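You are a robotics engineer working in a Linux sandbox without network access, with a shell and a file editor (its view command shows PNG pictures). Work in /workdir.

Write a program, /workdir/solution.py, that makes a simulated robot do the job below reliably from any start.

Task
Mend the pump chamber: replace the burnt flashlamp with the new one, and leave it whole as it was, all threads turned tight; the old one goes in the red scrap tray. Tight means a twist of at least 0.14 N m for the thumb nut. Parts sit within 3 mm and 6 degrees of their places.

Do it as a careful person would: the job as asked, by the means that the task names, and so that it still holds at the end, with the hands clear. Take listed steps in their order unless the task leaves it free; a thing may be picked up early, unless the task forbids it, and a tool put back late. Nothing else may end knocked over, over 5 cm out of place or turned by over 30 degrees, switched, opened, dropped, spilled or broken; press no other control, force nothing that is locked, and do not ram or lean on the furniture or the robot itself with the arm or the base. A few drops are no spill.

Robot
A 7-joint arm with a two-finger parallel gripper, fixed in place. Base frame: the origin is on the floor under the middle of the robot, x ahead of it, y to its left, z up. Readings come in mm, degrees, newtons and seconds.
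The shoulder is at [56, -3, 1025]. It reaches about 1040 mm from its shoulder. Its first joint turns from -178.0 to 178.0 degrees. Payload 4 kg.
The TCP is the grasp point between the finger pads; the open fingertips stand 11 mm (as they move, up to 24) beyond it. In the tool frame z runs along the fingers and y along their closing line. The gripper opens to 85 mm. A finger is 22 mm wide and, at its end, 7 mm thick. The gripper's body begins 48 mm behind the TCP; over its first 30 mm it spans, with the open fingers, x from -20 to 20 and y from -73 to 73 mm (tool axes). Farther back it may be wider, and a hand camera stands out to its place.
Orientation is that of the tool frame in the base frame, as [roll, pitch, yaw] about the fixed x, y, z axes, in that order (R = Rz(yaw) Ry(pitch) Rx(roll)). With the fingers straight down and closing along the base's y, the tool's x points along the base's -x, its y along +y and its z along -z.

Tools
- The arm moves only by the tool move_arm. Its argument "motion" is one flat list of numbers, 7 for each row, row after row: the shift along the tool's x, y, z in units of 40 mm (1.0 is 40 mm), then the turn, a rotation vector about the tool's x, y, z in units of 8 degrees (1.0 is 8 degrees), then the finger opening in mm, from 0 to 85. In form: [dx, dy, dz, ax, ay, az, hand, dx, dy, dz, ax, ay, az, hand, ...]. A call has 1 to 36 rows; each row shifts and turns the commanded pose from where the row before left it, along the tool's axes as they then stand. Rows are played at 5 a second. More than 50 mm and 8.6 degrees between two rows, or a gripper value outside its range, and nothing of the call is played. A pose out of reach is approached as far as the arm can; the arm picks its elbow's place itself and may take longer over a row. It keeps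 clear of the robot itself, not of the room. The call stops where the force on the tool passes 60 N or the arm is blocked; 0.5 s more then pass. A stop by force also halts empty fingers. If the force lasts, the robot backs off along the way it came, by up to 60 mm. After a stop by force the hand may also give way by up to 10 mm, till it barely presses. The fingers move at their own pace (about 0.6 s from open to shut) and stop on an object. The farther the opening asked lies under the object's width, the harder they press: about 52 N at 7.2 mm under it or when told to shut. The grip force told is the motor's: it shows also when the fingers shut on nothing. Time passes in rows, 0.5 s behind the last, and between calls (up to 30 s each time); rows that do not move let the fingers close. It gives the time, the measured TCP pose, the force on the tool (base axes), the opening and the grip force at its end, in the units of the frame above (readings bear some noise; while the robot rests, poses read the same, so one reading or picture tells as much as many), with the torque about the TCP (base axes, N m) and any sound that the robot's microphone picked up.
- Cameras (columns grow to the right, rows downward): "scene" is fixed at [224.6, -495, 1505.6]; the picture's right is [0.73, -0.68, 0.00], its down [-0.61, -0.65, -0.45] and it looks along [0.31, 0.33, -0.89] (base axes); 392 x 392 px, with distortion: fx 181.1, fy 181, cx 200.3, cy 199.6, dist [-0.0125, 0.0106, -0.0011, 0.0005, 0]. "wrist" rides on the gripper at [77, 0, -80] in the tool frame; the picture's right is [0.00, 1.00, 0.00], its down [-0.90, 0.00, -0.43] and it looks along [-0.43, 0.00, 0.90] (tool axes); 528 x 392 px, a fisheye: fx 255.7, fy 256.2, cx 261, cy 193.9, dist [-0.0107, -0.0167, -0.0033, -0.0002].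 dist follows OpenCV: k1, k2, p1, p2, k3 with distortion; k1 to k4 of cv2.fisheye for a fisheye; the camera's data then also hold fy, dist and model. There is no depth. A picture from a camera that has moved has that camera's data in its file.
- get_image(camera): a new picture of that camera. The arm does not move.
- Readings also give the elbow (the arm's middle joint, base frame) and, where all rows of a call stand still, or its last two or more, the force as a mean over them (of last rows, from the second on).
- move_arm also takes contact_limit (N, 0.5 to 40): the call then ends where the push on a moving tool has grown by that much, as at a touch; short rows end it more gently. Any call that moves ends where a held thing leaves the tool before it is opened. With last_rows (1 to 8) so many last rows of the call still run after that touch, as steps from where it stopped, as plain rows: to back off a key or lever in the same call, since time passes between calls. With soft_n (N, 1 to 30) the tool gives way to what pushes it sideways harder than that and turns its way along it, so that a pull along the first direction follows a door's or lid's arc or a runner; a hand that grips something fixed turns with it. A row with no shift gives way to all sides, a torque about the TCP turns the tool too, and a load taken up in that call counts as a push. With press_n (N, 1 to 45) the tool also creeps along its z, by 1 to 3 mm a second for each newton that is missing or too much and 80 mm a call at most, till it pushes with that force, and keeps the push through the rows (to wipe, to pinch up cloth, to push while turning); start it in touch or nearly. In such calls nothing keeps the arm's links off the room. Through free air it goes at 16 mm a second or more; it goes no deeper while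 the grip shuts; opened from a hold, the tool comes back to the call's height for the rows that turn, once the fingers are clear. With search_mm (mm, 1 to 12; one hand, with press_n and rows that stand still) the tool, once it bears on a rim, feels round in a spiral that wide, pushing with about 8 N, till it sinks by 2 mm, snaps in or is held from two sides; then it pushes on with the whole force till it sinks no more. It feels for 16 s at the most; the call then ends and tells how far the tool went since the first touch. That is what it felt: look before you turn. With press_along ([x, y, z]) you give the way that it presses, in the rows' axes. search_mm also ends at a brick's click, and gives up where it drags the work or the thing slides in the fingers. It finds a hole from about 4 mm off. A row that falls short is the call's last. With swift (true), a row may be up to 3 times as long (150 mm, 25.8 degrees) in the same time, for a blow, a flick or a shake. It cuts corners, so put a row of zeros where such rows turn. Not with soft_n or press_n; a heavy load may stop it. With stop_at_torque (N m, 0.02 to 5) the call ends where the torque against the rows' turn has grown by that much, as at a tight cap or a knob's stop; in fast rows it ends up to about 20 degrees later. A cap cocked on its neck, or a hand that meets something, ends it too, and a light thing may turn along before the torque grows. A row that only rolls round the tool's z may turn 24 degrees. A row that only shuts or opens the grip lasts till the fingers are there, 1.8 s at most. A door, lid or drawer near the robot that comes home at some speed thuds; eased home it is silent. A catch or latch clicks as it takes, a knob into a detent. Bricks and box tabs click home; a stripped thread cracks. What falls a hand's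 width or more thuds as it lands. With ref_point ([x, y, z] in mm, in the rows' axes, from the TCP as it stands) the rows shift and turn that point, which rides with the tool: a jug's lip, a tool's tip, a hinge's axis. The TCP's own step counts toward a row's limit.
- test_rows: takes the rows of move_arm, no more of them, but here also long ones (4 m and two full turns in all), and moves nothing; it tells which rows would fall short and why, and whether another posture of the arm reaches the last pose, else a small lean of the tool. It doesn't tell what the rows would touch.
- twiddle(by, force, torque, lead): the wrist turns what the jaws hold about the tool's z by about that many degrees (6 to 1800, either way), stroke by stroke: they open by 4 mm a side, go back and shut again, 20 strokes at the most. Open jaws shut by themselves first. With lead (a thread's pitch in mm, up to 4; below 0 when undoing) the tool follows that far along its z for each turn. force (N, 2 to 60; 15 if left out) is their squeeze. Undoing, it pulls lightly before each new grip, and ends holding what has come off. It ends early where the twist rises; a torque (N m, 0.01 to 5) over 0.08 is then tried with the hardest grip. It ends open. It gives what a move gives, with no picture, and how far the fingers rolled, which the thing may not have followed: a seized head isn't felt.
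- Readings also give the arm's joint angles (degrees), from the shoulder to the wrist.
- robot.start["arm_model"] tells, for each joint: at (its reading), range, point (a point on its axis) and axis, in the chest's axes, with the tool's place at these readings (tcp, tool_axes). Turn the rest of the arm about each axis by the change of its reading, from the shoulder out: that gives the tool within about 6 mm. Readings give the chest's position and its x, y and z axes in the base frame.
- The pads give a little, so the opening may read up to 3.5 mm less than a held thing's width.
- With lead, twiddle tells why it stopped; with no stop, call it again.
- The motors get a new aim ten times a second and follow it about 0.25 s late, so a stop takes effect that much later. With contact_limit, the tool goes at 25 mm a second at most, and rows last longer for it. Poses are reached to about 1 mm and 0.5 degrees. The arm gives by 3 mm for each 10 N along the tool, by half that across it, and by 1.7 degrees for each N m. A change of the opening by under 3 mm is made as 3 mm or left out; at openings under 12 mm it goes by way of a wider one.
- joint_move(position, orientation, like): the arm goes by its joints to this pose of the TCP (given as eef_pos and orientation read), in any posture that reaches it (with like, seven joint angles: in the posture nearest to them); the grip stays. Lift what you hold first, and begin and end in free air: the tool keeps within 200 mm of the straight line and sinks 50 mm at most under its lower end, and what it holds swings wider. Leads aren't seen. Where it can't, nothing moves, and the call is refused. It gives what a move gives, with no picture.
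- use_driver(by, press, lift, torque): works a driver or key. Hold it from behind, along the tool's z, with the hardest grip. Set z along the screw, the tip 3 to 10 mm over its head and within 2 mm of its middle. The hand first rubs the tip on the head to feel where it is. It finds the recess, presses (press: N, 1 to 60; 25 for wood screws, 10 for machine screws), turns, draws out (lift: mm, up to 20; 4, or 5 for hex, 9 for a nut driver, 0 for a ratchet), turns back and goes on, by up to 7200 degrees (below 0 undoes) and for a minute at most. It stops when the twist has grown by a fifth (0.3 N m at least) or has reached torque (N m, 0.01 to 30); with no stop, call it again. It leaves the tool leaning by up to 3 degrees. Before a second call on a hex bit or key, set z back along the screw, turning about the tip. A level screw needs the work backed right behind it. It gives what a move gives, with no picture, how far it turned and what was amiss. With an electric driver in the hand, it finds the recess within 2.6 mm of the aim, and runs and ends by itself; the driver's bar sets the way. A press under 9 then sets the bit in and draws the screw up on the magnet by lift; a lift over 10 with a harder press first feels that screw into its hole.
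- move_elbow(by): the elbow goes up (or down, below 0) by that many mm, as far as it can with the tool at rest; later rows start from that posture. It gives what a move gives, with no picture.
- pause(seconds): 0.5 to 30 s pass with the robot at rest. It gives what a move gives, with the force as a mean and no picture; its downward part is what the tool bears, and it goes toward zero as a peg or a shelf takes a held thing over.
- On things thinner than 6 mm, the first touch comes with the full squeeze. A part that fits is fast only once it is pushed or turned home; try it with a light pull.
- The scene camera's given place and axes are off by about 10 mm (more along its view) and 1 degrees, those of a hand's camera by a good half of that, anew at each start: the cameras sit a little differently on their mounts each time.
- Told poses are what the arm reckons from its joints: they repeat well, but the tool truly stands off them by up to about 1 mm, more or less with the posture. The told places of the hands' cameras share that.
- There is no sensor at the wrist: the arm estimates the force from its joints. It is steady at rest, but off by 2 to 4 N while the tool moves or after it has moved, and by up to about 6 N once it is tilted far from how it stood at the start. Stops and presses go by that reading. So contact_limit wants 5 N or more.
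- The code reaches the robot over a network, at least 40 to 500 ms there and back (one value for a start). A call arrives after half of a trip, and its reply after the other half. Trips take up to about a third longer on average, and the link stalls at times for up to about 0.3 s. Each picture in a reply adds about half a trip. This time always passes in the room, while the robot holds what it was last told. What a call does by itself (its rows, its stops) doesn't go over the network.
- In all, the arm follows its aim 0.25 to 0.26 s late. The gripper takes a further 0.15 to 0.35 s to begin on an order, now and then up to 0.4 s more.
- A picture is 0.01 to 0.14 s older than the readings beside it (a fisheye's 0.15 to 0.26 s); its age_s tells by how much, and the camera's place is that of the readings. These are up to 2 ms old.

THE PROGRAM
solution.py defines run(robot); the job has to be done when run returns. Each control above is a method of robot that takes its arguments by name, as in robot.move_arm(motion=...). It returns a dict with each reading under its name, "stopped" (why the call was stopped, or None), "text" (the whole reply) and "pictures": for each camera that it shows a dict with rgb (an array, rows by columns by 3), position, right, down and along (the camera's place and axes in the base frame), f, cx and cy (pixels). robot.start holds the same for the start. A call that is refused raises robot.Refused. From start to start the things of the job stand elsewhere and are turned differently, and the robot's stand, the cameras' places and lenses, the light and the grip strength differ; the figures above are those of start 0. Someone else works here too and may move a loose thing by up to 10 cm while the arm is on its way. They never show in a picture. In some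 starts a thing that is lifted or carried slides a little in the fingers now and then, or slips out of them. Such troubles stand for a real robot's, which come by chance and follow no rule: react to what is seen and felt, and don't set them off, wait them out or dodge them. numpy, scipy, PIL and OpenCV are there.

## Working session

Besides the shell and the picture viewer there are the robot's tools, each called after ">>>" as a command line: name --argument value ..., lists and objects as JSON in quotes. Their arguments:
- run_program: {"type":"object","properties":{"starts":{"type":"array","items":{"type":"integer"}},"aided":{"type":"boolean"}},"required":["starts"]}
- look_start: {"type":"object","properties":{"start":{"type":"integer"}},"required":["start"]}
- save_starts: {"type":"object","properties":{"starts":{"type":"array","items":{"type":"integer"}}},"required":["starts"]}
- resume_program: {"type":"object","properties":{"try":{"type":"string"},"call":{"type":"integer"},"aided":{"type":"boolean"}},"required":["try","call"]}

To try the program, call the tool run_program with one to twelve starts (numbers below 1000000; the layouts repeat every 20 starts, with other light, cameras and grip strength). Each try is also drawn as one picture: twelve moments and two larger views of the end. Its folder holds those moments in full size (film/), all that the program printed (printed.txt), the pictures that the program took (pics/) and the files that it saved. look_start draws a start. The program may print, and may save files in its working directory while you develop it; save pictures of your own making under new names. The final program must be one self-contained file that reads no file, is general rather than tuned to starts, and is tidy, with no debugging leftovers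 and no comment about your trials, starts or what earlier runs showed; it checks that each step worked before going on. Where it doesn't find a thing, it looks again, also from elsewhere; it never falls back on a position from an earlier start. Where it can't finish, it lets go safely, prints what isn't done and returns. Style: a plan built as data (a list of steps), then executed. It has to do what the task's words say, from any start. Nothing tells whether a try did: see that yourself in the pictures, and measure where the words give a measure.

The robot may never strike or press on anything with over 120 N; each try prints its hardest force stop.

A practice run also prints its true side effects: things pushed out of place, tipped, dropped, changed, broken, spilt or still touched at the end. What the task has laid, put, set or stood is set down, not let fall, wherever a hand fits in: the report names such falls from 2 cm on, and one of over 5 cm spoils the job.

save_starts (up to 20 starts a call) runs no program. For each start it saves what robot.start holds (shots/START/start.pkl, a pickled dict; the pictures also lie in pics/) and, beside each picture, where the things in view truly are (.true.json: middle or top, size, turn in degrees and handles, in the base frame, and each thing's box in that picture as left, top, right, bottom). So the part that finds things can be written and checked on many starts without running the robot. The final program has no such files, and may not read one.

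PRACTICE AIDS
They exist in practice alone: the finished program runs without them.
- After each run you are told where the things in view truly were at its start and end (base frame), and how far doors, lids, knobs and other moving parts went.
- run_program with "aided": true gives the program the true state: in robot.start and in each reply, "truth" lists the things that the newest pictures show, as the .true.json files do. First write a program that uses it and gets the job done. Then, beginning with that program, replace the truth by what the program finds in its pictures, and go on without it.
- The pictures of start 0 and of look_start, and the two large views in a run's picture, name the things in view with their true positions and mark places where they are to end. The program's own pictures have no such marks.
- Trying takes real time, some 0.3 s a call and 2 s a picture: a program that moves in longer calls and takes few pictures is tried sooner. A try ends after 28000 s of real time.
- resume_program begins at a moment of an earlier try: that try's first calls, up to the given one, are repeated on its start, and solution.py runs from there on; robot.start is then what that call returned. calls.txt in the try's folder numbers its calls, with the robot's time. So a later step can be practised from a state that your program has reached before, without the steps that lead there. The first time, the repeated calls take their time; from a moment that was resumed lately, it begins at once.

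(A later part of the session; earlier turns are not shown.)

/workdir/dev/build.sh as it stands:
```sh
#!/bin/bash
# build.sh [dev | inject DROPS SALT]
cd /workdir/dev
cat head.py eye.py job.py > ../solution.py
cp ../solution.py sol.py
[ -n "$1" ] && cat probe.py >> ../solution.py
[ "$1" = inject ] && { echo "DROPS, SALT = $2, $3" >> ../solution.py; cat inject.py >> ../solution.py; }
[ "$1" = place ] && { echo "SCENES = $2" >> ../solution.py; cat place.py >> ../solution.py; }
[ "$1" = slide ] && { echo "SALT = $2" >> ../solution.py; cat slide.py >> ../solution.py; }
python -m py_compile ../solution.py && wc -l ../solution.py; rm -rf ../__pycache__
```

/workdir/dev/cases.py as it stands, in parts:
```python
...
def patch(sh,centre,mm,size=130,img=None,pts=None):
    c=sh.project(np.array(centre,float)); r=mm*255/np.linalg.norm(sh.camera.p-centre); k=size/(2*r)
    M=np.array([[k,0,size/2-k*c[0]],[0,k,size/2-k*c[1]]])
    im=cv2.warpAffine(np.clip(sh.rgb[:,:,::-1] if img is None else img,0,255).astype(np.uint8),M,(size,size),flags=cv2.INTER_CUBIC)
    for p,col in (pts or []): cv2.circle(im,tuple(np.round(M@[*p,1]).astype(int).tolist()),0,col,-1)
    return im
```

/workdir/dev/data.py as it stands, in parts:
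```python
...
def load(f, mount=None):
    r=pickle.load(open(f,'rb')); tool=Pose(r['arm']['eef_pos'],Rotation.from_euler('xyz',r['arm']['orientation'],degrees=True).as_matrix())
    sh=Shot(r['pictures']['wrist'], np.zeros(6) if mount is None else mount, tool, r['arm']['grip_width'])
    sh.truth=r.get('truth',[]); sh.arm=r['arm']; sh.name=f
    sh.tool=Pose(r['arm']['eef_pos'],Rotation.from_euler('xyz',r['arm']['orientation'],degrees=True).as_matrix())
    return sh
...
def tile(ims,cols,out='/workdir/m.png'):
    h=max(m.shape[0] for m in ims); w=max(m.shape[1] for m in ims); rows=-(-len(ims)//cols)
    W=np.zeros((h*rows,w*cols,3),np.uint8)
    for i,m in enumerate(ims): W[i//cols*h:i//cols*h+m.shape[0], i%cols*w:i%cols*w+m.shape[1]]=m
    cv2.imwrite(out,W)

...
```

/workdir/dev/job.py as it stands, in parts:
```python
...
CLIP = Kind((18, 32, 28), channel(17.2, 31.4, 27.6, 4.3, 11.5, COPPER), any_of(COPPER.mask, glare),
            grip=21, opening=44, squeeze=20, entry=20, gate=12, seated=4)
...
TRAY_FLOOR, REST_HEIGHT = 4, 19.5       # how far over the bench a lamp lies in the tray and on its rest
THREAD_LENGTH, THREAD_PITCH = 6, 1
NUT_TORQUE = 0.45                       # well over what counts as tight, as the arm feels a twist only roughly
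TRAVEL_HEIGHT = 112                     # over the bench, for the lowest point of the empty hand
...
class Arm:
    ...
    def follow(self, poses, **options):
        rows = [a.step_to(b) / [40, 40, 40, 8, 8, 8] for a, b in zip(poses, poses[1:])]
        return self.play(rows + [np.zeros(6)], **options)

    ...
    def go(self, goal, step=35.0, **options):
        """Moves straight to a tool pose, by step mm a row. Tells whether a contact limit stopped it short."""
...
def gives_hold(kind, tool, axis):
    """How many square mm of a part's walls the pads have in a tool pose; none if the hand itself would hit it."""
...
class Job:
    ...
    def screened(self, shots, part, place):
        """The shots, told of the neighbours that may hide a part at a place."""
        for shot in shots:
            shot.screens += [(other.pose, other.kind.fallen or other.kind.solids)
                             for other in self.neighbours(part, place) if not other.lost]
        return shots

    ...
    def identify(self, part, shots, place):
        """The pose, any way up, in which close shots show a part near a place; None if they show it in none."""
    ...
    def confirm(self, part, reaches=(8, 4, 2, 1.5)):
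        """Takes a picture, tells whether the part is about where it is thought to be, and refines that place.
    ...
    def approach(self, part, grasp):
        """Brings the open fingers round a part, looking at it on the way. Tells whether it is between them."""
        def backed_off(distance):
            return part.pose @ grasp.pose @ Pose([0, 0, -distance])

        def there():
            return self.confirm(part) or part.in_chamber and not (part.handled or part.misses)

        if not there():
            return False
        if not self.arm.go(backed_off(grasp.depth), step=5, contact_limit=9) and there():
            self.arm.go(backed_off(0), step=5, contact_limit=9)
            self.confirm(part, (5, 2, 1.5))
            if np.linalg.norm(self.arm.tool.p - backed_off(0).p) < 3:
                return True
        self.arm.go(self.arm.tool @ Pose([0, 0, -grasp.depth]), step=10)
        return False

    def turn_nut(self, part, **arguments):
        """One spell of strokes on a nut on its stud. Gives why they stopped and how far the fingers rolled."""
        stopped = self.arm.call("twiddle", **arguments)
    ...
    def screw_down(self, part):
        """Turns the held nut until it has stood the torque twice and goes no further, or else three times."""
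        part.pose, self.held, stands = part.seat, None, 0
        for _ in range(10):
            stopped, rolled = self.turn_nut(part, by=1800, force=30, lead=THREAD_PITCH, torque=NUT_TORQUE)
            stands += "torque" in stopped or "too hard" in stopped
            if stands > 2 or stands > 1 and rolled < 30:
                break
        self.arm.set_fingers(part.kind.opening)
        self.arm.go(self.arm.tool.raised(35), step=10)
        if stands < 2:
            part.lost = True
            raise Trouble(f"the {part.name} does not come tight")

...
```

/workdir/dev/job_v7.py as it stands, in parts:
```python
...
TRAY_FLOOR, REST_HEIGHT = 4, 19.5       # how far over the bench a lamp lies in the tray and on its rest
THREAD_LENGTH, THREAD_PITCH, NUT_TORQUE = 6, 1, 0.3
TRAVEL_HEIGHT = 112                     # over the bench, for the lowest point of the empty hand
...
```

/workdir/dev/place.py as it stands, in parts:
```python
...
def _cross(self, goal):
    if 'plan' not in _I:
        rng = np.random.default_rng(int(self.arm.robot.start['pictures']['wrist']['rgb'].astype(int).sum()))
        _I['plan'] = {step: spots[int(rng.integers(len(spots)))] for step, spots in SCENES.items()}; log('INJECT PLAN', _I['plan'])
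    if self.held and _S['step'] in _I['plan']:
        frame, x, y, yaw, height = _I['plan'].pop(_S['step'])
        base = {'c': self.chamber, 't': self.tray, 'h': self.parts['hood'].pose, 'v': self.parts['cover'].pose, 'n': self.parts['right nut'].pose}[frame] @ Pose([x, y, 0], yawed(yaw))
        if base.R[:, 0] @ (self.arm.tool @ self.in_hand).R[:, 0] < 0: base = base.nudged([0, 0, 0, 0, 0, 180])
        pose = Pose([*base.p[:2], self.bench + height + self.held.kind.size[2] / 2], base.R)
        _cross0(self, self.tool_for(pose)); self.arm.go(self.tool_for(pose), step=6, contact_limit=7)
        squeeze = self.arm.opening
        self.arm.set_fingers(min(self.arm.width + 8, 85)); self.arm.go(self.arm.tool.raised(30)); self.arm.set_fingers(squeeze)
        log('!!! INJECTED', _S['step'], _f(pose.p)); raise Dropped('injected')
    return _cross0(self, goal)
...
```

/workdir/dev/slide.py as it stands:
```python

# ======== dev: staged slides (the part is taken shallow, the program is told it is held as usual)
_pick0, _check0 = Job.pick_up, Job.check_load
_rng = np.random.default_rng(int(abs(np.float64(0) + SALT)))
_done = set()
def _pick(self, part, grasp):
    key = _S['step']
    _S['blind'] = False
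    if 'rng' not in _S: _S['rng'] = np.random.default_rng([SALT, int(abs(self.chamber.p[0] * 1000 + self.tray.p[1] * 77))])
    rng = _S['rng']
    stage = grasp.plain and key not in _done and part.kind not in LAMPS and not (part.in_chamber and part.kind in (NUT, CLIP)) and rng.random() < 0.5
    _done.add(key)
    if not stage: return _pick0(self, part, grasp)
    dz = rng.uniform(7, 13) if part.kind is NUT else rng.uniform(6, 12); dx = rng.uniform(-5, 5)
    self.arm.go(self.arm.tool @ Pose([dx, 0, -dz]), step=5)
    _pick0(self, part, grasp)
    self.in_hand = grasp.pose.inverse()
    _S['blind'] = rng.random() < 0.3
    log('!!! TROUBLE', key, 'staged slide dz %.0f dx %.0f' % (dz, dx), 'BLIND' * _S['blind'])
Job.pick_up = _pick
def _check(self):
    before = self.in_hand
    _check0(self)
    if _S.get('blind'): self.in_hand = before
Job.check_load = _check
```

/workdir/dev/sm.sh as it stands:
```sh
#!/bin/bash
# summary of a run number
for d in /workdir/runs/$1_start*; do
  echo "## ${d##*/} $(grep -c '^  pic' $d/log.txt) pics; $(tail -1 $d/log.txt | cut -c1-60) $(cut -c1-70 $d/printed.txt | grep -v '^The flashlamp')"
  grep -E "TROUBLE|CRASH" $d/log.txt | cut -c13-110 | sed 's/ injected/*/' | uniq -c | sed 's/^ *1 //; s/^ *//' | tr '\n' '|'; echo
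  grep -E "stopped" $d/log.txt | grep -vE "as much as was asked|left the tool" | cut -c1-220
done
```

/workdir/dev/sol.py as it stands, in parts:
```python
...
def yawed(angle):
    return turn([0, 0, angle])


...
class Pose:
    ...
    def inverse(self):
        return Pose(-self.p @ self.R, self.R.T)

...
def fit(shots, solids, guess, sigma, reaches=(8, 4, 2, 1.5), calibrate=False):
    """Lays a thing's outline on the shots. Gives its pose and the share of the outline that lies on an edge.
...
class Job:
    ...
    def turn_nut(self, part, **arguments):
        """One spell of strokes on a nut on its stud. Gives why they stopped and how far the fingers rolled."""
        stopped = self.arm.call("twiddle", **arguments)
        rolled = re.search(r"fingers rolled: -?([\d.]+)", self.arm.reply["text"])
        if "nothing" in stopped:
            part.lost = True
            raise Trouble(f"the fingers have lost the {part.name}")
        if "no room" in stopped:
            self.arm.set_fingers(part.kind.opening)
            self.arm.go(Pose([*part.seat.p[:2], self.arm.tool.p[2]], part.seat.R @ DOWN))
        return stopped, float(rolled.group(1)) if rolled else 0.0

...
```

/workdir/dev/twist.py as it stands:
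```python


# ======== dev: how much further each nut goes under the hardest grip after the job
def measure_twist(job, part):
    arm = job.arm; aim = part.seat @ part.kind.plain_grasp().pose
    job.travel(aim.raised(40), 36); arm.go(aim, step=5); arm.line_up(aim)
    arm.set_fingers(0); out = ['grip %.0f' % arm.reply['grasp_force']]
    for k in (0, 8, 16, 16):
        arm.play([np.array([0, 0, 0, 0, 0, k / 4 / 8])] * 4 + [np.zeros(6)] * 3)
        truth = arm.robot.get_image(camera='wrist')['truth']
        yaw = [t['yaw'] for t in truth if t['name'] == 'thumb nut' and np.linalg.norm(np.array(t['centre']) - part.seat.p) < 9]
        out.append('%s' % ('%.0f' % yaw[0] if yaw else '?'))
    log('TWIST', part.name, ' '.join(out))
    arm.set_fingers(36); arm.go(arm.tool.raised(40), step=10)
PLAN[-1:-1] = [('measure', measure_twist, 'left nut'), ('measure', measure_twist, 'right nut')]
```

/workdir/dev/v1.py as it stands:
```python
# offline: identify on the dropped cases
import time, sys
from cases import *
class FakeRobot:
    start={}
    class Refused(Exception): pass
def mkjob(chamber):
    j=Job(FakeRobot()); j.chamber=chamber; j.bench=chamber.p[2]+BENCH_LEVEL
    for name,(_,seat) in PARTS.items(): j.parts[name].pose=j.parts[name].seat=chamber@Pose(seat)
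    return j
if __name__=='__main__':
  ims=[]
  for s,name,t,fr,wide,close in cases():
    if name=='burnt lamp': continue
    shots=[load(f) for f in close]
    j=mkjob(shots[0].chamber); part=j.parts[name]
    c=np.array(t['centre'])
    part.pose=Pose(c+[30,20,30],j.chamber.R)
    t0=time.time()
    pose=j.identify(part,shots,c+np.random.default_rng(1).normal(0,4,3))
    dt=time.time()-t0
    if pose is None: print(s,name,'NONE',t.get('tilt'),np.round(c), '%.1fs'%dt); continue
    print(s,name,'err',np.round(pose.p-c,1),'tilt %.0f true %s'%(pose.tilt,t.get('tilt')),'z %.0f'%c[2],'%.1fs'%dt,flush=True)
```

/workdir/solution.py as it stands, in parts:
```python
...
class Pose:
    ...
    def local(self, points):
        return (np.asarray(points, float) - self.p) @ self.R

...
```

```bash
cd /workdir; dev/sm.sh 036; grep -H TWIST runs/036*/log.txt | cut -c6-; for d in runs/036*; do echo $d; grep -h "screw_down.turn_nut" $d/log.txt | sed 's/.*screw_down.turn_nut//; s/\[[^]]*\] \[/[/; s/F \[[^]]*\]//; s/the twist at the wrist//; s/fingers rolled//' | grep -v "w 3[0-9.]* 0.[0-9]  \[" | cut -c1-170; done; grep -h heard runs/036*/log.txt | grep -o "heard: [a-z ,]*" | sort | uniq -c
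```

```text
## 036_start444 195 pics; END 
take_off-leftclip*|take_off-rightclip*|
## 036_start446 206 pics; END 
take_off-leftnut it slipped out of the fingers|take_off-leftclip*|take_off-rightclip*|
## 036_start448 190 pics; END 
take_off-leftclip*|take_off-rightclip*|
## 036_start463 588 pics; END 
take_off-leftclip*|take_off-rightclip*|4 take_off-rightclip the fingers do not get round the right clip|
## 036_start470 199 pics; END Stopped, as the left clip is nowhere to be seen. Not done: pull off th
take_off-leftclip*|5 take_off-leftclip the left clip is nowhere to be seen|
## 036_start471 224 pics; END 
take_off-leftclip*|take_off-rightclip*|put_on-leftnut the left nut does not come tight|
## 036_start472 336 pics; END 
take_off-leftclip*|take_off-rightclip*|2 take_off-rightclip the fingers do not get round the right clip|
## 036_start473 251 pics; END 
take_off-leftclip*|take_off-rightclip*|take_off-rightclip the right clip is nowhere to be seen|
036_start444/log.txt:TWIST left nut grip 65 72 70 62 62
036_start444/log.txt:TWIST right nut grip 65 58 58 57 57
036_start446/log.txt:TWIST left nut grip 35 149 149 149 149
036_start446/log.txt:TWIST right nut grip 35 64 64 64 64
036_start448/log.txt:TWIST left nut grip 58 60 60 59 59
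036_start448/log.txt:TWIST right nut grip 57 56 56 56 55
036_start463/log.txt:TWIST left nut grip 34 72 71 71 70
036_start463/log.txt:TWIST right nut grip 34 56 56 55 55
036_start471/log.txt:TWIST left nut grip 50 174 174 174 172
036_start471/log.txt:TWIST right nut grip 50 33 33 32 32
036_start472/log.txt:TWIST left nut grip 49 44 44 44 44
036_start472/log.txt:TWIST right nut grip 49 57 57 56 56
036_start473/log.txt:TWIST left nut grip 45 25 25 25 25
036_start473/log.txt:TWIST right nut grip 45 46 46 46 46
runs/036_start444
 1699.0 [-178.9 1.2 -32.9]  w 31.4 0.2  rose to the torque asked for [': 630.0', 'strokes: 6']
 1710.7 [-179.7 1.3 -37.8]  w 31.8 0.0  rose to the torque asked for [': 1.0', 'strokes: 2']
 1925.2 [-179.3 2.2 -76.6]  w 31.8 0.0  rose to the torque asked for [': 655.0', 'strokes: 6']
 1952.5 [-179.0 0.6 -20.0]  w 31.8 0.0  rose to the torque asked for [': 111.0', 'strokes: 4']
 1964.1 [-179.8 0.6 -22.4]  w 31.8 0.0  rose to the torque asked for [': 1.0', 'strokes: 2']
runs/036_start446
 1760.7 [179.6 3.2 -112.7]  w 32.4 0.0 it turns too hard, or the strokes slip, at about 0.41 N m [': 469.0', 'strokes: 5']
 1875.4 [-177.4 1.0 -37.0]  w 32.8 0.1 it turns too hard, or the strokes slip, at about 0.43 N m [': 187.0', 'strokes: 4']
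 2002.8 [-179.4 2.9 -62.9]  w 32.4 0.0 it turns too hard, or the strokes slip, at about 0.41 N m [': 418.0', 'strokes: 5']
 2230.8 [179.9 0.5 -19.4]  w 32.4 0.0 it turns too hard, or the strokes slip, at about 0.43 N m [': 547.0', 'strokes: 6']
 2263.9 [179.9 0.3 -85.2]  w 32.4 0.1 it turns too hard, or the strokes slip, at about 0.43 N m [': 228.0', 'strokes: 4']
 2295.3 [-179.9 0.2 -51.9]  w 32.4 0.0  rose to the torque asked for [': 107.0', 'strokes: 4']
runs/036_start448
 1697.7 [-179.5 -1.0 21.6]  w 32.1 0.0  rose to the torque asked for [': 604.0', 'strokes: 7']
 1765.6 [-179.9 0.6 -45.2]  w 32.1 0.0  rose to the torque asked for [': 414.0', 'strokes: 8']
 1820.3 [180.0 0.6 -21.7]  w 32.1 0.1  rose to the torque asked for [': 331.0', 'strokes: 7']
 2036.1 [180.0 -0.5 -70.4]  w 32.1 0.1  rose to the torque asked for [': 604.0', 'strokes: 6']
 2074.8 [180.0 -0.6 -76.8]  w 32.1 0.1  rose to the torque asked for [': 178.0', 'strokes: 5']
 2163.2 [-179.7 -0.6 -144.0]  w 32.1 0.0  rose to the torque asked for [': 29.0', 'strokes: 2']
runs/036_start463
 4898.4 [-179.9 0.4 -124.9]  w 32.4 0.2 it turns too hard, or the strokes slip, at about 0.40 N m [': 655.0', 'strokes: 6']
 4936.6 [179.9 0.7 145.9]  w 32.4 0.1 it turns too hard, or the strokes slip, at about 0.41 N m [': 230.0', 'strokes: 4']
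 5007.3 [-179.8 0.2 -109.8]  w 32.4 0.0 it turns too hard, or the strokes slip, at about 0.40 N m [': 418.0', 'strokes: 7']
 5252.5 [179.7 -1.4 -76.7]  w 32.4 0.0 it turns too hard, or the strokes slip, at about 0.44 N m [': 540.0', 'strokes: 8']
 5311.7 [-179.7 -0.1 -175.5]  w 32.4 0.1  rose to the torque asked for [': 442.0', 'strokes: 6']
 5488.4 [179.6 -0.1 -119.0]  w 32.4 0.1 it turns too hard, or the strokes slip, at about 0.39 N m [': 178.0', 'strokes: 4']
runs/036_start470
runs/036_start471
 2093.3 [-179.9 0.5 -6.3]  w 32.8 0.1  rose to the torque asked for [': 182.0', 'strokes: 5']
 2922.9 [-179.8 0.1 -22.1]  w 32.3 0.1  rose to the torque asked for [': 85.0', 'strokes: 4']
 2981.4 [-179.9 0.0 4.4]  w 32.3 0.0  rose to the torque asked for [': 332.0', 'strokes: 8']
 2994.4 [-180.0 0.1 -26.7]  w 32.3 0.0  rose to the torque asked for [': 22.0', 'strokes: 2']
 3597.6 [179.4 1.6 -105.5]  w 32.3 0.1  rose to the torque asked for [': 2.0', 'strokes: 2']
 3662.2 [179.9 1.3 -107.3]  w 32.3 0.0  rose to the torque asked for [': 345.0', 'strokes: 7']
runs/036_start472
 2748.3 [-179.9 0.9 -39.8]  w 32.0 0.1  rose to the torque asked for [': 150.0', 'strokes: 5']
 2891.2 [179.9 0.0 -61.5]  w 32.0 0.0  rose to the torque asked for [': 375.0', 'strokes: 9']
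 2954.6 [179.9 0.2 -39.0]  w 32.0 0.1  rose to the torque asked for [': 330.0', 'strokes: 8']
 3201.1 [-179.3 -7.8 -79.2]  w 34.0 0.0  rose to the torque asked for [': 128.0', 'strokes: 3']
 3218.3 [-178.5 -8.0 -81.3]  w 32.0 0.0  rose to the torque asked for [': 58.0', 'strokes: 2']
 3235.3 [-177.7 -8.4 -81.3]  w 32.0 0.2  rose to the torque asked for [': 58.0', 'strokes: 2']
runs/036_start473
 2107.7 [179.9 0.2 -80.7]  w 32.0 0.2  rose to the torque asked for [': 400.0', 'strokes: 6']
 2156.3 [-180.0 0.2 -89.6]  w 32.3 0.1  rose to the torque asked for [': 370.0', 'strokes: 5']
 2409.4 [-179.9 0.7 -65.2]  w 32.3 0.0  rose to the torque asked for [': 132.0', 'strokes: 5']
 2621.8 [-179.9 -0.5 -99.3]  w 33.3 0.0  rose to the torque asked for [': 427.0', 'strokes: 5']
 2670.3 [-179.9 -0.3 -136.6]  w 32.0 0.0  rose to the torque asked for [': 179.0', 'strokes: 7']
 2880.6 [-180.0 -0.3 -70.3]  w 32.3 0.0  rose to the torque asked for [': 402.0', 'strokes: 6']
     15 heard: pop
     14 heard: snap
      1 heard: thud
```

```bash
cd /workdir; python dev/ver.py 036 2>&1 | cut -c1-140 | sed 's/.*nut \(.*\) nut/\1 /' ; for s in 470; do awk '/INJECTED/{f=1} f' runs/036_start$s/log.txt | grep -vE "identify.weigh|look_from.travel" | head -24 | cut -c1-200; grep "INJECT PLAN" runs/036_start$s/log.txt; grep -B6 INJECTED runs/036_start$s/log.txt | cut -c1-200; done
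```

```text
0.0 d-18  0.0 d-33
0.0 d-45  0.0 d-25
0.0 d-27  0.0 d-37
0.0 d-16  0.0 d-33
Traceback (most recent call last):
  File "/workdir/dev/ver.py", line 12, in <module>
    t=near[-1]; e=np.array(t[2])-c-s
      ~~~~^^^^
IndexError: list index out of range
!!! INJECTED take_off-leftclip [370.9 -176.9 957.1]
!!! TROUBLE take_off-leftclip injected
  pic 051_take_off-leftclip_search-find_loose-views_round-look_from
        truth ('reflector hood', (397.0, -177.0, 921.0), -90.0, 1)
  pic 052_take_off-leftclip_search-find_loose-views_round-look_from
  pic 053_take_off-leftclip_search-find_loose-views_round-look_from
  pic 054_take_off-leftclip_search-find_loose-views_round-look_from
        truth ('contact clip', (163.0, -30.0, 62.0), 137.0, 90)
  fit search.find_loose.take_stock.fit share 0.83 step [0.7 -1.9 -0.0 0.0 -0.0 -0.0] at [397.7 -176.2 921.9] yaw 90.0 
  fit search.find_loose.take_stock.fit share 0.64 step [0.6 -0.6 -0.1 -0.0 0.0 0.2] at [404.7 -371.8 925.0] yaw 90.4 
  pic 055_take_off-leftclip_search-find_loose-views_round-look_from
  pic 056_take_off-leftclip_search-find_loose-views_round-look_from
  pic 057_take_off-leftclip_search-find_loose-views_round-look_from
  pic 058_take_off-leftclip_search-find_loose-views_round-look_from
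  pic 059_take_off-leftclip_search-find_loose-views_round-look_from
  pic 060_take_off-leftclip_search-find_loose-views_round-look_from
  pic 061_take_off-leftclip_search-find_loose-views_round-look_from
  pic 062_take_off-leftclip_search-find_loose-views_round-look_from
  pic 063_take_off-leftclip_search-find_loose-views_round-look_from
  pic 064_take_off-leftclip_search-find_loose-views_round-look_from
  pic 065_take_off-leftclip_search-find_loose-views_round-look_from
  pic 066_take_off-leftclip_search-find_loose-views_round-look_from
  pic 067_take_off-leftclip_find_loose-survey-view_from_above-look_from
  pic 068_take_off-leftclip_find_loose-survey-view_from_above-look_from
INJECT PLAN {'take_off-leftclip': ('h', 0, 25, 0, 42), 'take_off-rightclip': ('v', 20, -34, 30, 50)}
    fetch.reach_for.pick_up.go 812.4 [559.7 55.2 1005.8] [-179.9 0.1 -89.9] F [2 2 0] w 31.9 43.7  ['heard: pop']
    take_off.set_aside.set_down.cross_to 817.4 [370.7 -177.4 991.7] [-179.8 0.0 -89.9] F [1 2 0] w 31.9 43.9  
    take_off.set_aside.set_down.go 818.8 [371.3 -177.2 978.6] [-179.9 0.0 -89.9] F [2 0 -0] w 31.9 43.9  
    take_off.set_aside.set_down.set_fingers 820.0 [371.4 -177.2 978.6] [179.8 0.0 -89.9] F [1 0 1] w 39.9 0.1  
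    take_off.set_aside.set_down.go 820.9 [371.3 -177.2 1008.8] [179.9 0.0 -89.9] F [2 1 1] w 39.9 0.1  ['heard: thud']
    take_off.set_aside.set_down.set_fingers 822.1 [371.3 -177.2 1008.8] [179.9 0.0 -89.9] F [2 1 1] w 19.9 0.1  
!!! INJECTED take_off-leftclip [370.9 -176.9 957.1]
```

```bash
cd /workdir && grep "INJECT PLAN" runs/036_start463/log.txt; awk '/INJECTED take_off-rightclip/{f=1} /=== STEP scrap/{f=0} f' runs/036_start463/log.txt | grep -vE "identify.weigh|look_from|take_stock|  pic |cross_to|set_fingers" | head -90 | cut -c1-170
```

```text
INJECT PLAN {'take_off-leftclip': ('h', 10, -25, 20, 42), 'take_off-rightclip': ('v', 20, -34, 30, 50)}
!!! INJECTED take_off-rightclip [386.1 -89.6 964.4]
!!! TROUBLE take_off-rightclip injected
        truth ('reflector hood', (423.0, -109.0, 921.0), -87.0, 0)
        truth ('contact clip', (387.0, -77.0, 950.0), -46.0, 65)
    fetch.reach_for.travel.go 1219.1 [357.3 -38.9 1043.4] [152.4 2.8 42.6] F [-0 -1 2] w 25.6 0.2  
  fit approach.there.confirm.fit share 0.22 step [-0.2 1.3 1.9 -0.0 -0.0 0.2] at [387.4 -76.2 951.9] yaw 133.9 
    fetch.reach_for.travel.go 1266.8 [356.5 -39.3 1042.8] [152.3 2.9 43.3] F [-2 0 0] w 25.6 0.1  
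  fit approach.there.confirm.fit share 0.22 step [-0.3 1.1 2.3 -0.1 -0.3 0.2] at [387.6 -75.8 952.3] yaw 134.2 
  fit approach.there.confirm.fit share 0.74 step [-0.3 0.0 0.3 -0.6 -0.3 -0.0] at [387.3 -77.4 950.6] yaw 134.6 
    fetch.reach_for.approach.go 1315.8 [372.1 -101.2 1013.6] [-156.6 0.2 -32.2] F [0 -1 1] w 36.4 0.0  
  fit approach.there.confirm.fit share 0.64 step [-0.0 -0.1 0.2 -0.3 -0.9 0.0] at [387.5 -77.3 950.6] yaw 133.8 
    fetch.reach_for.approach.go 1319.2 [381.6 -87.3 979.1] [-155.4 -0.1 -32.5] F [1 1 1] w 36.4 0.1 stopped in row 11: the force on the tool changed by as much as was ask
        truth ('reflector hood', (425.0, -108.0, 921.0), -89.0, 0)
        truth ('chamber cover', (356.0, -106.0, 925.0), -90.0, 0)
        truth ('contact clip', (390.0, -74.0, 950.0), -48.0, 65)
  fit reach_for.approach.confirm.fit share 0.44 step [0.1 -2.0 3.4 -0.3 -1.5 -0.1] at [390.4 -74.6 950.4] yaw 132.3 
    fetch.reach_for.approach.go 1321.6 [371.7 -104.3 1020.4] [-155.4 -0.1 -32.6] F [0 -1 -0] w 36.4 0.0  
    fetch.reach_for.travel.go 1371.6 [341.8 -53.2 1040.9] [-151.5 10.3 -131.6] F [-0 -1 1] w 25.6 0.0  
  fit approach.there.confirm.fit share 0.74 step [-0.3 0.7 0.1 0.1 -0.5 0.0] at [390.1 -74.7 951.0] yaw 132.6 
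    fetch.reach_for.approach.go 1374.4 [357.9 -60.7 1011.2] [-151.5 10.3 -131.6] F [-2 -1 1] w 25.6 0.0  
  fit approach.there.confirm.fit share 0.69 step [0.1 -0.0 -0.1 -0.0 -0.7 -0.0] at [390.1 -74.8 950.9] yaw 131.9 
    fetch.reach_for.approach.go 1377.8 [377.7 -68.7 979.7] [-151.7 10.7 -132.1] F [-1 -2 3] w 25.6 0.0 stopped in row 11: the force on the tool changed by as much as was 
        truth ('reflector hood', (429.0, -109.0, 921.0), -91.0, 0)
        truth ('chamber cover', (362.0, -109.0, 925.0), -92.0, 0)
        truth ('contact clip', (396.0, -76.0, 951.0), -51.0, 64)
  fit reach_for.approach.confirm.fit share 0.00 step [0.0 -0.1 -0.6 -0.0 -0.2 0.0] at [389.8 -75.2 950.6] yaw 131.7 
    fetch.reach_for.approach.go 1380.2 [355.8 -59.5 1019.5] [-151.6 10.8 -132.1] F [-0 -1 -0] w 25.6 0.1  
        truth ('contact clip', (397.0, -76.0, 951.0), -50.0, 65)
    fetch.reach_for.travel.go 1419.1 [364.6 -35.3 1041.3] [150.7 2.2 39.9] F [-1 -0 -0] w 25.6 0.0  
  fit approach.there.confirm.fit share 0.22 step [-0.4 1.6 2.7 -0.0 -0.6 0.1] at [397.1 -75.1 953.3] yaw 130.5 
  fit approach.there.confirm.fit share 0.63 step [-0.0 -0.4 0.3 -0.4 -0.7 0.0] at [396.6 -76.7 950.7] yaw 130.5 
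    fetch.reach_for.approach.go 1466.9 [378.0 -98.4 1014.0] [-155.7 -1.7 -35.6] F [0 -1 -0] w 36.0 0.0  
  fit approach.there.confirm.fit share 0.54 step [-0.6 0.5 0.2 -0.5 -0.3 0.1] at [396.8 -77.0 951.5] yaw 130.3 
    fetch.reach_for.approach.go 1470.2 [389.3 -87.9 979.7] [-154.8 -1.6 -35.6] F [-1 -0 1] w 36.0 0.0 stopped in row 11: the force on the tool changed by as much as was a
        truth ('reflector hood', (431.0, -109.0, 921.0), -93.0, 0)
        truth ('chamber cover', (365.0, -105.0, 925.0), -92.0, 0)
        truth ('contact clip', (399.0, -74.0, 951.0), -51.0, 65)
  fit reach_for.approach.confirm.fit share 0.39 step [0.3 -1.9 3.3 -0.1 -1.9 -0.1] at [399.5 -74.3 951.3] yaw 128.3 
    fetch.reach_for.approach.go 1472.7 [377.2 -103.1 1021.7] [-154.8 -1.6 -35.6] F [0 -1 -1] w 36.0 0.0  
    fetch.reach_for.travel.go 1518.6 [369.2 -32.4 1041.9] [150.8 1.9 38.5] F [-2 0 1] w 26.4 0.0  
  fit approach.there.confirm.fit share 0.19 step [-0.5 1.8 2.8 -0.0 -0.7 0.1] at [399.8 -72.3 953.4] yaw 129.3 
    fetch.reach_for.travel.go 1566.7 [390.8 -16.4 1037.7] [149.1 14.6 31.3] F [-1 1 1] w 26.4 0.0  
  fit approach.there.confirm.fit share 0.44 step [-0.2 1.5 3.3 -0.1 -1.4 0.0] at [400.2 -71.8 953.5] yaw 128.3 
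    fetch.reach_for.approach.go 1569.5 [395.1 -34.5 1012.3] [150.4 13.7 30.4] F [-2 0 2] w 26.4 0.1  
  fit approach.there.confirm.fit share 0.27 step [-0.2 -0.6 -0.7 -0.1 0.1 -0.1] at [400.3 -72.5 952.8] yaw 128.3 
    fetch.reach_for.approach.go 1573.0 [398.9 -56.8 978.8] [149.6 13.8 30.3] F [-1 -1 3] w 26.0 0.1 stopped in row 11: the force on the tool changed by as much as was ask
        truth ('reflector hood', (432.0, -109.0, 921.0), -93.0, 0)
        truth ('chamber cover', (366.0, -109.0, 925.0), -92.0, 0)
        truth ('contact clip', (400.0, -75.0, 951.0), -51.0, 65)
  fit reach_for.approach.confirm.fit share 0.40 step [-1.5 -0.8 -0.7 -0.1 1.2 -0.3] at [401.2 -74.1 952.7] yaw 129.4 
    fetch.reach_for.approach.go 1575.5 [395.4 -31.3 1017.2] [149.6 13.7 30.4] F [-2 -0 2] w 26.4 0.0  
    fetch.reach_for.travel.go 1669.2 [370.8 -34.5 1042.9] [150.8 1.1 37.6] F [-1 0 1] w 25.6 0.2  
  fit approach.there.confirm.fit share 0.35 step [0.1 0.9 1.4 -0.0 0.5 0.1] at [400.7 -74.5 952.5] yaw 128.9 
    fetch.reach_for.approach.go 1672.0 [381.3 -46.5 1013.0] [150.7 1.6 38.0] F [-2 -0 1] w 25.6 0.1  
  fit approach.there.confirm.fit share 0.18 step [-0.1 0.5 1.1 -0.1 -0.3 0.0] at [400.9 -73.7 953.3] yaw 128.7 
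    fetch.reach_for.approach.go 1674.4 [368.0 -27.7 1053.5] [151.0 1.7 38.1] F [-2 -1 -0] w 25.6 0.0  
  fit approach.there.confirm.fit share 0.66 step [-0.0 -0.1 0.3 -0.4 -0.5 0.1] at [400.4 -75.4 950.8] yaw 128.9 
    fetch.reach_for.approach.go 1720.8 [381.3 -96.3 1013.8] [-155.9 -2.5 -37.3] F [1 -1 0] w 35.6 0.0  
  fit approach.there.confirm.fit share 0.52 step [-0.4 0.3 0.4 -0.4 -0.1 0.2] at [400.7 -75.3 951.4] yaw 128.9 
    fetch.reach_for.approach.go 1724.2 [391.3 -85.8 979.8] [-155.2 -1.7 -37.2] F [-0 -2 1] w 35.6 0.1 stopped in row 10: the force on the tool changed by as much as was a
        truth ('reflector hood', (433.0, -109.0, 921.0), -95.0, 0)
        truth ('chamber cover', (368.0, -107.0, 925.0), -91.0, 0)
        truth ('contact clip', (403.0, -73.0, 951.0), -51.0, 66)
  fit reach_for.approach.confirm.fit share 0.45 step [-0.1 -1.8 2.8 0.0 -2.1 0.0] at [403.3 -73.4 951.2] yaw 126.8 
    fetch.reach_for.approach.go 1726.6 [379.0 -99.2 1021.4] [-155.2 -1.8 -37.2] F [-1 -2 0] w 35.6 0.1  
  fit approach.there.confirm.fit share 0.42 step [0.4 -0.2 0.2 -0.2 0.1 0.2] at [402.8 -73.2 950.6] yaw 130.2 
    fetch.reach_for.approach.go 1771.4 [398.1 -102.2 1012.9] [-157.0 10.2 -30.8] F [1 0 1] w 36.4 0.1  
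  fit approach.there.confirm.fit share 0.36 step [0.6 -0.3 -0.0 0.0 -0.8 0.2] at [402.7 -72.8 950.0] yaw 129.5 
    fetch.reach_for.approach.go 1774.7 [400.3 -86.0 980.2] [-156.6 10.6 -31.1] F [1 0 1] w 36.4 0.1 stopped in row 10: the force on the tool changed by as much as was ask
        truth ('reflector hood', (435.0, -109.0, 921.0), -97.0, 0)
        truth ('chamber cover', (371.0, -101.0, 925.0), -91.0, 0)
        truth ('contact clip', (406.0, -70.0, 951.0), -52.0, 67)
  fit reach_for.approach.confirm.fit share 0.05 step [0.9 -1.6 1.5 0.1 0.5 -0.1] at [404.0 -71.2 948.9] yaw 129.9 
    fetch.reach_for.approach.go 1777.1 [397.2 -106.5 1021.7] [-156.6 10.6 -31.2] F [0 -0 -1] w 36.4 0.1  
    fetch.reach_for.travel.go 1820.7 [400.6 -9.9 1036.2] [147.8 15.8 28.7] F [-2 0 1] w 26.4 0.1  
  fit approach.there.confirm.fit share 0.58 step [-0.2 1.5 2.5 -0.4 -0.1 0.0] at [406.5 -68.3 952.7] yaw 128.2 
    fetch.reach_for.approach.go 1823.5 [402.0 -28.3 1010.4] [148.1 15.4 28.9] F [-2 0 2] w 26.4 0.1  
  fit approach.there.confirm.fit share 0.41 step [-0.2 -0.2 0.7 -0.4 -0.2 0.0] at [407.2 -67.9 952.9] yaw 128.0 
    fetch.reach_for.approach.go 1827.0 [406.7 -50.7 978.6] [148.4 14.8 29.0] F [-1 -1 3] w 26.4 0.0 stopped in row 11: the force on the tool changed by as much as was ask
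        truth ('reflector hood', (436.0, -109.0, 921.0), -98.0, 0)
        truth ('chamber cover', (372.0, -104.0, 925.0), -91.0, 0)
        truth ('contact clip', (407.0, -70.0, 950.0), -51.0, 68)
  fit reach_for.approach.confirm.fit share 0.56 step [-1.2 -1.2 -0.2 -0.1 2.9 -0.2] at [408.5 -69.0 952.6] yaw 130.9 
    fetch.reach_for.approach.go 1829.5 [403.1 -24.2 1015.8] [148.4 14.7 29.0] F [-2 0 1] w 26.4 0.1  
!!! TROUBLE take_off-rightclip the fingers do not get round the right clip
  fit approach.there.confirm.fit share 0.57 step [-0.5 -0.3 -0.0 0.4 -0.1 0.2] at [407.0 -71.0 950.8] yaw 128.5 
    fetch.reach_for.approach.go 1879.0 [387.3 -89.7 1014.8] [-157.2 -3.6 -38.7] F [-1 -0 0] w 35.6 0.1  
  fit approach.there.confirm.fit share 0.49 step [-0.2 -0.0 0.2 -0.1 -0.3 0.1] at [407.2 -71.0 950.9] yaw 128.3 
    fetch.reach_for.approach.go 1882.3 [398.2 -79.4 979.5] [-157.3 -3.0 -38.7] F [-0 -2 2] w 35.6 0.1 stopped in row 10: the force on the tool changed by as much as was a
  fit reach_for.approach.confirm.fit share 0.45 step [0.7 -0.3 0.6 -0.2 -1.2 0.1] at [407.4 -70.1 950.5] yaw 127.1 
```

```bash
cd /workdir && for s in 463 472 473; do echo "#### $s"; grep "INJECT PLAN" runs/036_start$s/log.txt; awk '/INJECTED take_off-rightclip/{f=1} /=== STEP scrap/{f=0} f' runs/036_start$s/log.txt | grep -E "truth \('contact|TROUBLE|pick_up.set_fingers|make_room.(sink|drag)|TOUCH" | sed 's/truth (.contact clip., //; s/fetch.reach_for.//; s/^ *//' | cut -c1-75 | awk '{printf "%s | ", $0} END{print ""}' | cut -c1-3300; done
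```

```text
#### 463
INJECT PLAN {'take_off-leftclip': ('h', 10, -25, 20, 42), 'take_off-rightclip': ('v', 20, -34, 30, 50)}
!!! TROUBLE take_off-rightclip injected | (387.0, -77.0, 950.0), -46.0, 65) | (390.0, -74.0, 950.0), -48.0, 65) | (396.0, -76.0, 951.0), -51.0, 64) | (397.0, -76.0, 951.0), -50.0, 65) | (399.0, -74.0, 951.0), -51.0, 65) | (400.0, -75.0, 951.0), -51.0, 65) | (403.0, -73.0, 951.0), -51.0, 66) | (406.0, -70.0, 951.0), -52.0, 67) | (407.0, -70.0, 950.0), -51.0, 68) | !!! TROUBLE take_off-rightclip the fingers do not get round the right clip | (408.0, -70.0, 950.0), -51.0, 68) | (409.0, -71.0, 950.0), -51.0, 69) | (409.0, -70.0, 950.0), -50.0, 70) | (411.0, -70.0, 949.0), -50.0, 71) | (412.0, -70.0, 949.0), -50.0, 71) | (432.0, -21.0, 915.0), -93.0, 0) | (418.0, -71.0, 949.0), -51.0, 72) | (419.0, -70.0, 949.0), -52.0, 72) | (419.0, -70.0, 949.0), -51.0, 72) | (420.0, -69.0, 950.0), -52.0, 71) | (433.0, -21.0, 915.0), -93.0, 0) | (420.0, -69.0, 950.0), -54.0, 70) | !!! TROUBLE take_off-rightclip the fingers do not get round the right clip | (434.0, -21.0, 915.0), -93.0, 0) | (421.0, -68.0, 951.0), -55.0, 70) | (422.0, -68.0, 951.0), -54.0, 70) | (435.0, -22.0, 915.0), -93.0, 0) | (422.0, -68.0, 951.0), -55.0, 69) | (440.0, -25.0, 915.0), -93.0, 0) | (424.0, -71.0, 953.0), -59.0, 65) | (424.0, -71.0, 953.0), -60.0, 65) | (441.0, -25.0, 915.0), -93.0, 0) | (424.0, -72.0, 953.0), -60.0, 64) | (445.0, -25.0, 915.0), -95.0, 0) | (426.0, -69.0, 954.0), -61.0, 62) | (447.0, -23.0, 915.0), -96.0, 0) | (427.0, -65.0, 956.0), -64.0, 59) | !!! TROUBLE take_off-rightclip the fingers do not get round the right clip | (427.0, -65.0, 956.0), -61.0, 61) | (427.0, -66.0, 956.0), -62.0, 61) | (447.0, -23.0, 915.0), -95.0, 0) | (427.0, -65.0, 956.0), -62.0, 61) | (448.0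, -23.0, 915.0), -95.0, 0) | (427.0, -62.0, 956.0), -62.0, 62) | (427.0, -62.0, 957.0), -62.0, 62) | (427.0, -61.0, 957.0), -62.0, 62) | (448.0, -23.0, 915.0), -94.0, 0) | (427.0, -61.0, 957.0), -62.0, 63) | (427.0, -60.0, 957.0), -62.0, 63) | (428.0, -60.0, 957.0), -62.0, 63) | (427.0, -60.0, 957.0), -63.0, 63) | (428.0, -60.0, 957.0), -63.0, 63) | !!! TROUBLE take_off-rightclip the fingers do not get round the right clip | (427.0, -60.0, 957.0), -63.0, 64) | (428.0, -60.0, 957.0), -63.0, 64) | (427.0, -59.0, 957.0), -61.0, 62) | pick_up.set_fingers 3916.6 [431.8 -80.1 972.5] [-143.9 -37.2 54.5] F [2 -1  | (403.0, -324.0, 923.0), -141.0, 88) | TOUCH take_off-rightclip h -0.7 off aim [0.7 0.2] off seat - | (399.0, -324.0, 909.0), 0.0, 90) | pick_up.set_fingers 3996.7 [411.1 -325.0 929.6] [179.6 30.2 -0.5] F [2 2 2] | (400.0, -556.0, 933.0), -150.0, 0) | TOUCH take_off-rightclip h -0.5 off aim [0.9 0.4] off seat - | (400.0, -555.0, 914.0), -150.0, 0) | pick_up.set_fingers 4066.9 [399.4 -555.6 935.4] [179.9 0.3 -149.7] F [-1 1  | (417.0, -253.0, 930.0), -90.0, 0) | TOUCH take_off-rightclip h 0.2 off aim [0.1 0.3] off seat - | (417.0, -253.0, 915.0), -90.0, 0) | 
#### 472
INJECT PLAN {'take_off-leftclip': ('h', 10, -25, 20, 42), 'take_off-rightclip': ('v', 20, -34, 30, 50)}
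!!! TROUBLE take_off-rightclip injected | (539.0, 118.0, 949.0), -72.0, 57) | (543.0, 118.0, 950.0), -74.0, 56) | (543.0, 118.0, 950.0), -74.0, 57) | !!! TROUBLE take_off-rightclip the fingers do not get round the right clip | (546.0, 118.0, 950.0), -76.0, 56) | (546.0, 117.0, 950.0), -76.0, 56) | (550.0, 117.0, 950.0), -78.0, 55) | (547.0, 117.0, 948.0), -79.0, 59) | pick_up.set_fingers 1896.7 [541.6 121.7 976.8] [170.9 -14.1 13.0] F [-1 -1  | (584.0, -156.0, 937.0), -180.0, 87) | TOUCH take_off-rightclip h 2.5 off aim [-0.3 2.5] off seat - | (583.0, -155.0, 916.0), 180.0, 90) | pick_up.set_fingers 1967.6 [582.5 -166.9 936.5] [-179.9 30.0 -89.4] F [-1 - | (499.0, -288.0, 943.0), -90.0, 0) | TOUCH take_off-rightclip h 2.6 off aim [-0.2 -0.6] off seat - | (500.0, -289.0, 914.0), -90.0, 0) | pick_up.set_fingers 2033.2 [500.6 -290.5 935.7] [179.7 -0.4 -90.5] F [-0 -0 | (501.0, -290.0, 914.0), -91.0, 0) | !!! TROUBLE take_off-rightclip the fingers do not get round the right clip | (531.0, -45.0, 935.0), -90.0, 1) | TOUCH take_off-rightclip h 1.1 off aim [-0.4 -0.3] off seat - | (532.0, -44.0, 915.0), -90.0, 0) | 
#### 473
INJECT PLAN {'take_off-leftclip': ('h', 54, -5, -40, 42), 'take_off-rightclip': ('h', -20, -25, 0, 42)}
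!!! TROUBLE take_off-rightclip injected | (508.0, -101.0, 915.0), -14.0, 180) | !!! TROUBLE take_off-rightclip the right clip is nowhere to be seen | make_room.sink 1097.7 [475.7 -100.0 964.9] [179.9 0.1 -0.2] F [0 -0 0] w 0. | make_room.drag 1103.4 [485.0 -14.6 964.9] [179.7 -0.2 -0.3] F [1 -3 8] w 0. | make_room.sink 1165.7 [484.9 -17.0 965.1] [179.9 -0.1 -0.1] F [-0 0 1] w 0. | make_room.drag 1167.4 [482.0 -11.1 965.3] [179.7 -0.4 -0.1] F [1 -2 7] w 0. | pick_up.set_fingers 1218.0 [479.2 -45.5 943.5] [179.9 15.0 -93.8] F [2 1 0] | TOUCH take_off-rightclip h -0.1 off aim [-0.4 0.6] off seat - | pick_up.set_fingers 1278.1 [483.3 -423.8 945.6] [179.8 0.0 90.2] F [1 0 -0] | TOUCH take_off-rightclip h 0.8 off aim [-0.4 -0.3] off seat - | make_room.sink 1316.9 [508.9 -101.6 953.0] [179.7 0.1 89.7] F [1 1 2] w 0.0 | make_room.drag 1319.3 [490.4 -120.7 953.0] [179.7 0.4 89.9] F [2 3 9] w 0.0 | pick_up.set_fingers 1414.6 [491.5 -119.0 938.7] [-179.6 -0.2 -12.2] F [0 -0 | (464.0, -522.0, 931.0), 29.0, 179) | TOUCH take_off-rightclip h 0.6 off aim [0.2 -0.6] off seat - | (465.0, -522.0, 914.0), 29.0, 180) | pick_up.set_fingers 1483.6 [448.2 -533.2 927.1] [-179.8 -59.7 28.4] F [2 1  | (433.0, -522.0, 927.0), -66.0, 90) | TOUCH take_off-rightclip h 0.1 off aim [0.1 -0.4] off seat - | (431.0, -522.0, 909.0), -150.0, 90) | pick_up.set_fingers 1545.8 [441.7 -516.9 930.8] [179.9 30.0 30.2] F [-1 0 2 | (433.0, -521.0, 933.0), 29.0, 0) | TOUCH take_off-rightclip h 1.5 off aim [0.3 0.6] off seat - | (433.0, -522.0, 914.0), 29.0, 0) | pick_up.set_fingers 1601.1 [433.0 -522.2 936.4] [179.9 -0.1 27.6] F [0 1 -0 | (433.0, -522.0, 914.0), 28.0, 0) | (481.0, -113.0, 964.0), -90.0, 0) | TOUCH take_off-rightclip h 1.5 off aim [-0.3 -0.5] off seat - | (481.0, -114.0, 915.0), -90.0, 0) | 
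```

```bash
cd /workdir/dev && python - <<'E'
s=open('job.py').read()
s=s.replace("THREAD_LENGTH, THREAD_PITCH = 6, 1\nNUT_TORQUE = 0.45                       # well over what counts as tight, as the arm feels a twist only roughly","THREAD_LENGTH, THREAD_PITCH, NUT_TORQUE = 6, 1, 0.3")
s=s.replace('''        """Turns the held nut until it has stood the torque twice and goes no further, or else three times."""
''','''        """Turns the held nut until it has stood the torque twice and goes no further, or else three times.

        As the arm feels a twist only roughly, two short and firmer strokes follow.
        """
''')
s=s.replace('''            if stands > 2 or stands > 1 and rolled < 30:
                break
''','''            if stands > 2 or stands > 1 and rolled < 30:
                break
        for _ in range(2):
            self.turn_nut(part, by=40, force=30, torque=1.5 * NUT_TORQUE)
''')
s=s.replace('''        """Brings the open fingers round a part, looking at it on the way. Tells whether it is between them."""
''','''        """Brings the open fingers round a part, looking at it on the way. Tells whether it is between them.

        A fallen part that has been missed before is taken less deeply if something stops the fingers.
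        """
''')
s=s.replace('''            if np.linalg.norm(self.arm.tool.p - backed_off(0).p) < 3:
                return True
''','''            if np.linalg.norm(self.arm.tool.p - backed_off(0).p) < 3:
                return True
            shallow, across = self.arm.tool @ Pose([0, 0, -2]), np.abs(grasp.pose.R[:, 1]).argmax()
            if part.misses and not grasp.plain and gives_hold(part.kind, part.pose.inverse() @ shallow, across) >= 40:
                self.arm.go(shallow)
                return True
''')
open('job.py','w').write(s)
E
./build.sh; cat > t463.py <<'E'
from v1 import *
# stops of run 036_start463: tool pose and fitted clip
import re
for tool,eul,c,yaw,tilt in [((381.6,-87.3,979.1),(-155.4,-0.1,-32.5),(390,-74.6,950.4),0,0)]: pass
D='/workdir/runs/036_start463/'
fs=sorted(glob.glob(D+'*take_off-rightclip*'))
i=[k for k,f in enumerate(fs) if 'views_round' in f][0]
sh=[load(f) for f in fs[i:i+4]]; j=mkjob(sh[0].chamber); p=j.parts; j.tray=Pose([501,-427,911],yawed(66))
p['hood'].pose=Pose([423,-109,921],yawed(93)); p['cover'].pose=Pose([354,-108,924.5],yawed(90))
p['left nut'].pose=Pose([460,-300,911]); p['right nut'].pose=Pose([460,-260,911]); p['left clip'].pose=Pose([432,-21,915],yawed(90))
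part=p['right clip']; part.pose=Pose([386,-89,964],yawed(120))
pose=j.identify(part,j.screened(sh,part,part.pose.p),np.array([387,-77,950.])); print(pose.p,pose.tilt)
for f in fs:
    if f.endswith('reach_for-approach-confirm.pkl'):
        s=load(f); t=[t for t in s.truth if t['name']=='contact clip' and t['centre'][2]>940 and t['centre'][0]<470]
        if not t: continue
        tool=s.screens[0][0]; q,share=fit([s],CLIP.solids,Pose(t[0]['centre'],pose.R),[2,2,2,8,8,8]); pose=q if share>.4 else pose
        rel=Pose(t[0]['centre'],pose.R).inverse()@tool@Pose([0,0,-2]); ax=np.abs(rel.R[:,1]).argmax()
        print(f.split('/')[-1][:3],'%.2f'%share,ax,np.round(rel.inverse().p,1),gives_hold(CLIP,rel,ax))
ims=[patch(s,np.array([387,-77,945.]),60,size=300) for s in sh]; tile(ims,4)
E
python t463.py
```

```text
1756 ../solution.py
[387.16293531 -77.46956992 950.05154862] 66.36686728148338
125 0.46 2 [-0.1 -2.2 35. ] 22
132 0.61 0 [-1.4 -2.3 36.7] 36
144 0.42 2 [-1.  -3.1 35.2] 20
156 0.47 0 [-1.4 -0.6 35.2] 58
177 0.47 2 [ 0.7 -3.6 35.4] 18
184 0.62 2 [ 2.  -3.6 35.5] 2
191 0.50 0 [-1.5 -1.2 36.5] 38
199 0.50 2 [-0.6 -0.5 34.2] 30
220 0.44 2 [ 0.2 -0.  33.7] 36
239 0.42 0 [-0.1 -0.1 34.2] 72
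246 0.62 2 [-1.3  0.3 34.2] 18
253 0.64 2 [ 1.  -0.6 37.7] 2
260 0.43 2 [-0.3  0.3 33.5] 36
267 0.46 0 [ 1.9  2.5 37.9] 18
274 0.47 2 [ 0.9 -0.1 33.1] 40
281 0.66 2 [ 1.1 -0.3 34.6] 18
288 0.47 2 [-0.6 -1.7 32.1] 44
295 0.71 0 [-0.7 -0.6 36.8] 40
303 0.56 2 [-1.  -1.7 35.5] 24
310 0.58 0 [-0.5  0.3 37.4] 30
317 0.57 0 [-1.8  2.2 35.1] 64
336 0.98 0 [-0.  -0.9 38.3] 12
360 0.50 0 [-1.9 -2.6 38. ] 10
367 0.37 2 [-1.  -3.4 34.4] 28
374 0.61 2 [-2.  -4.3 31. ] 22
382 0.62 0 [-1.4  0.2 31.1] 142
389 0.37 2 [-3.1 -1.1 33.2] 34
396 0.70 2 [-1.9 -1.9 31.6] 28
403 0.59 2 [-1.4 -0.4 29.9] 36
410 0.40 2 [-1.8 -0.5 33.2] 38
417 0.68 2 [-1.1 -0.1 29.9] 36
424 0.42 2 [-2.1 -1.  33. ] 38
431 0.71 2 [ 0.1  0.4 29.9] 40
438 0.42 2 [-0.2 -0.6 33.8] 36
445 0.67 2 [-0.7 -0.9 29.9] 36
452 0.40 2 [-1.8 -1.3 33.8] 36
459 0.67 2 [-1.2 -0.4 29.5] 36
467 0.42 2 [-1.8  0.5 32.9] 38
474 0.63 1 [ 0.6 -0.2 28.8] 30
```

View /workdir/m.png

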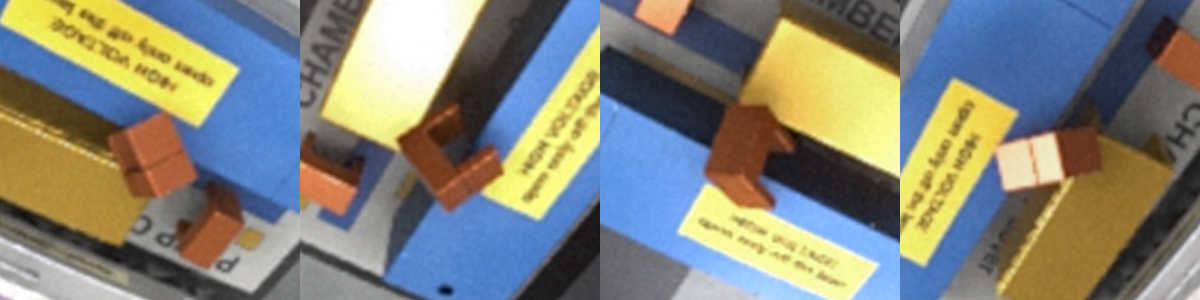

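```bash
cd /workdir/dev && python - <<'E'
s=open('place.py').read()
s=s.replace("        if base.R[:, 0] @","        if self.chamber.local(base.p)[1] > 165: base = base @ Pose(yawed(-yaw) @ [0, -2 * y, 0])\n        if base.R[:, 0] @")
open('place.py','w').write(s)
E
./build.sh place "{'take_off-leftclip': [('h',52,0,0,42),('h',0,25,0,42),('h',10,-25,20,42),('h',-52,5,30,42),('h',54,-5,-40,42)], 'take_off-rightclip': [('v',-30,-34,0,50),('h',-52,0,0,42),('h',-20,-25,0,42),('v',20,-34,30,50)]}" && cat twist.py >> ../solution.py && python -m py_compile ../solution.py; rm -rf ../__pycache__
```

```text
1835 ../solution.py
```

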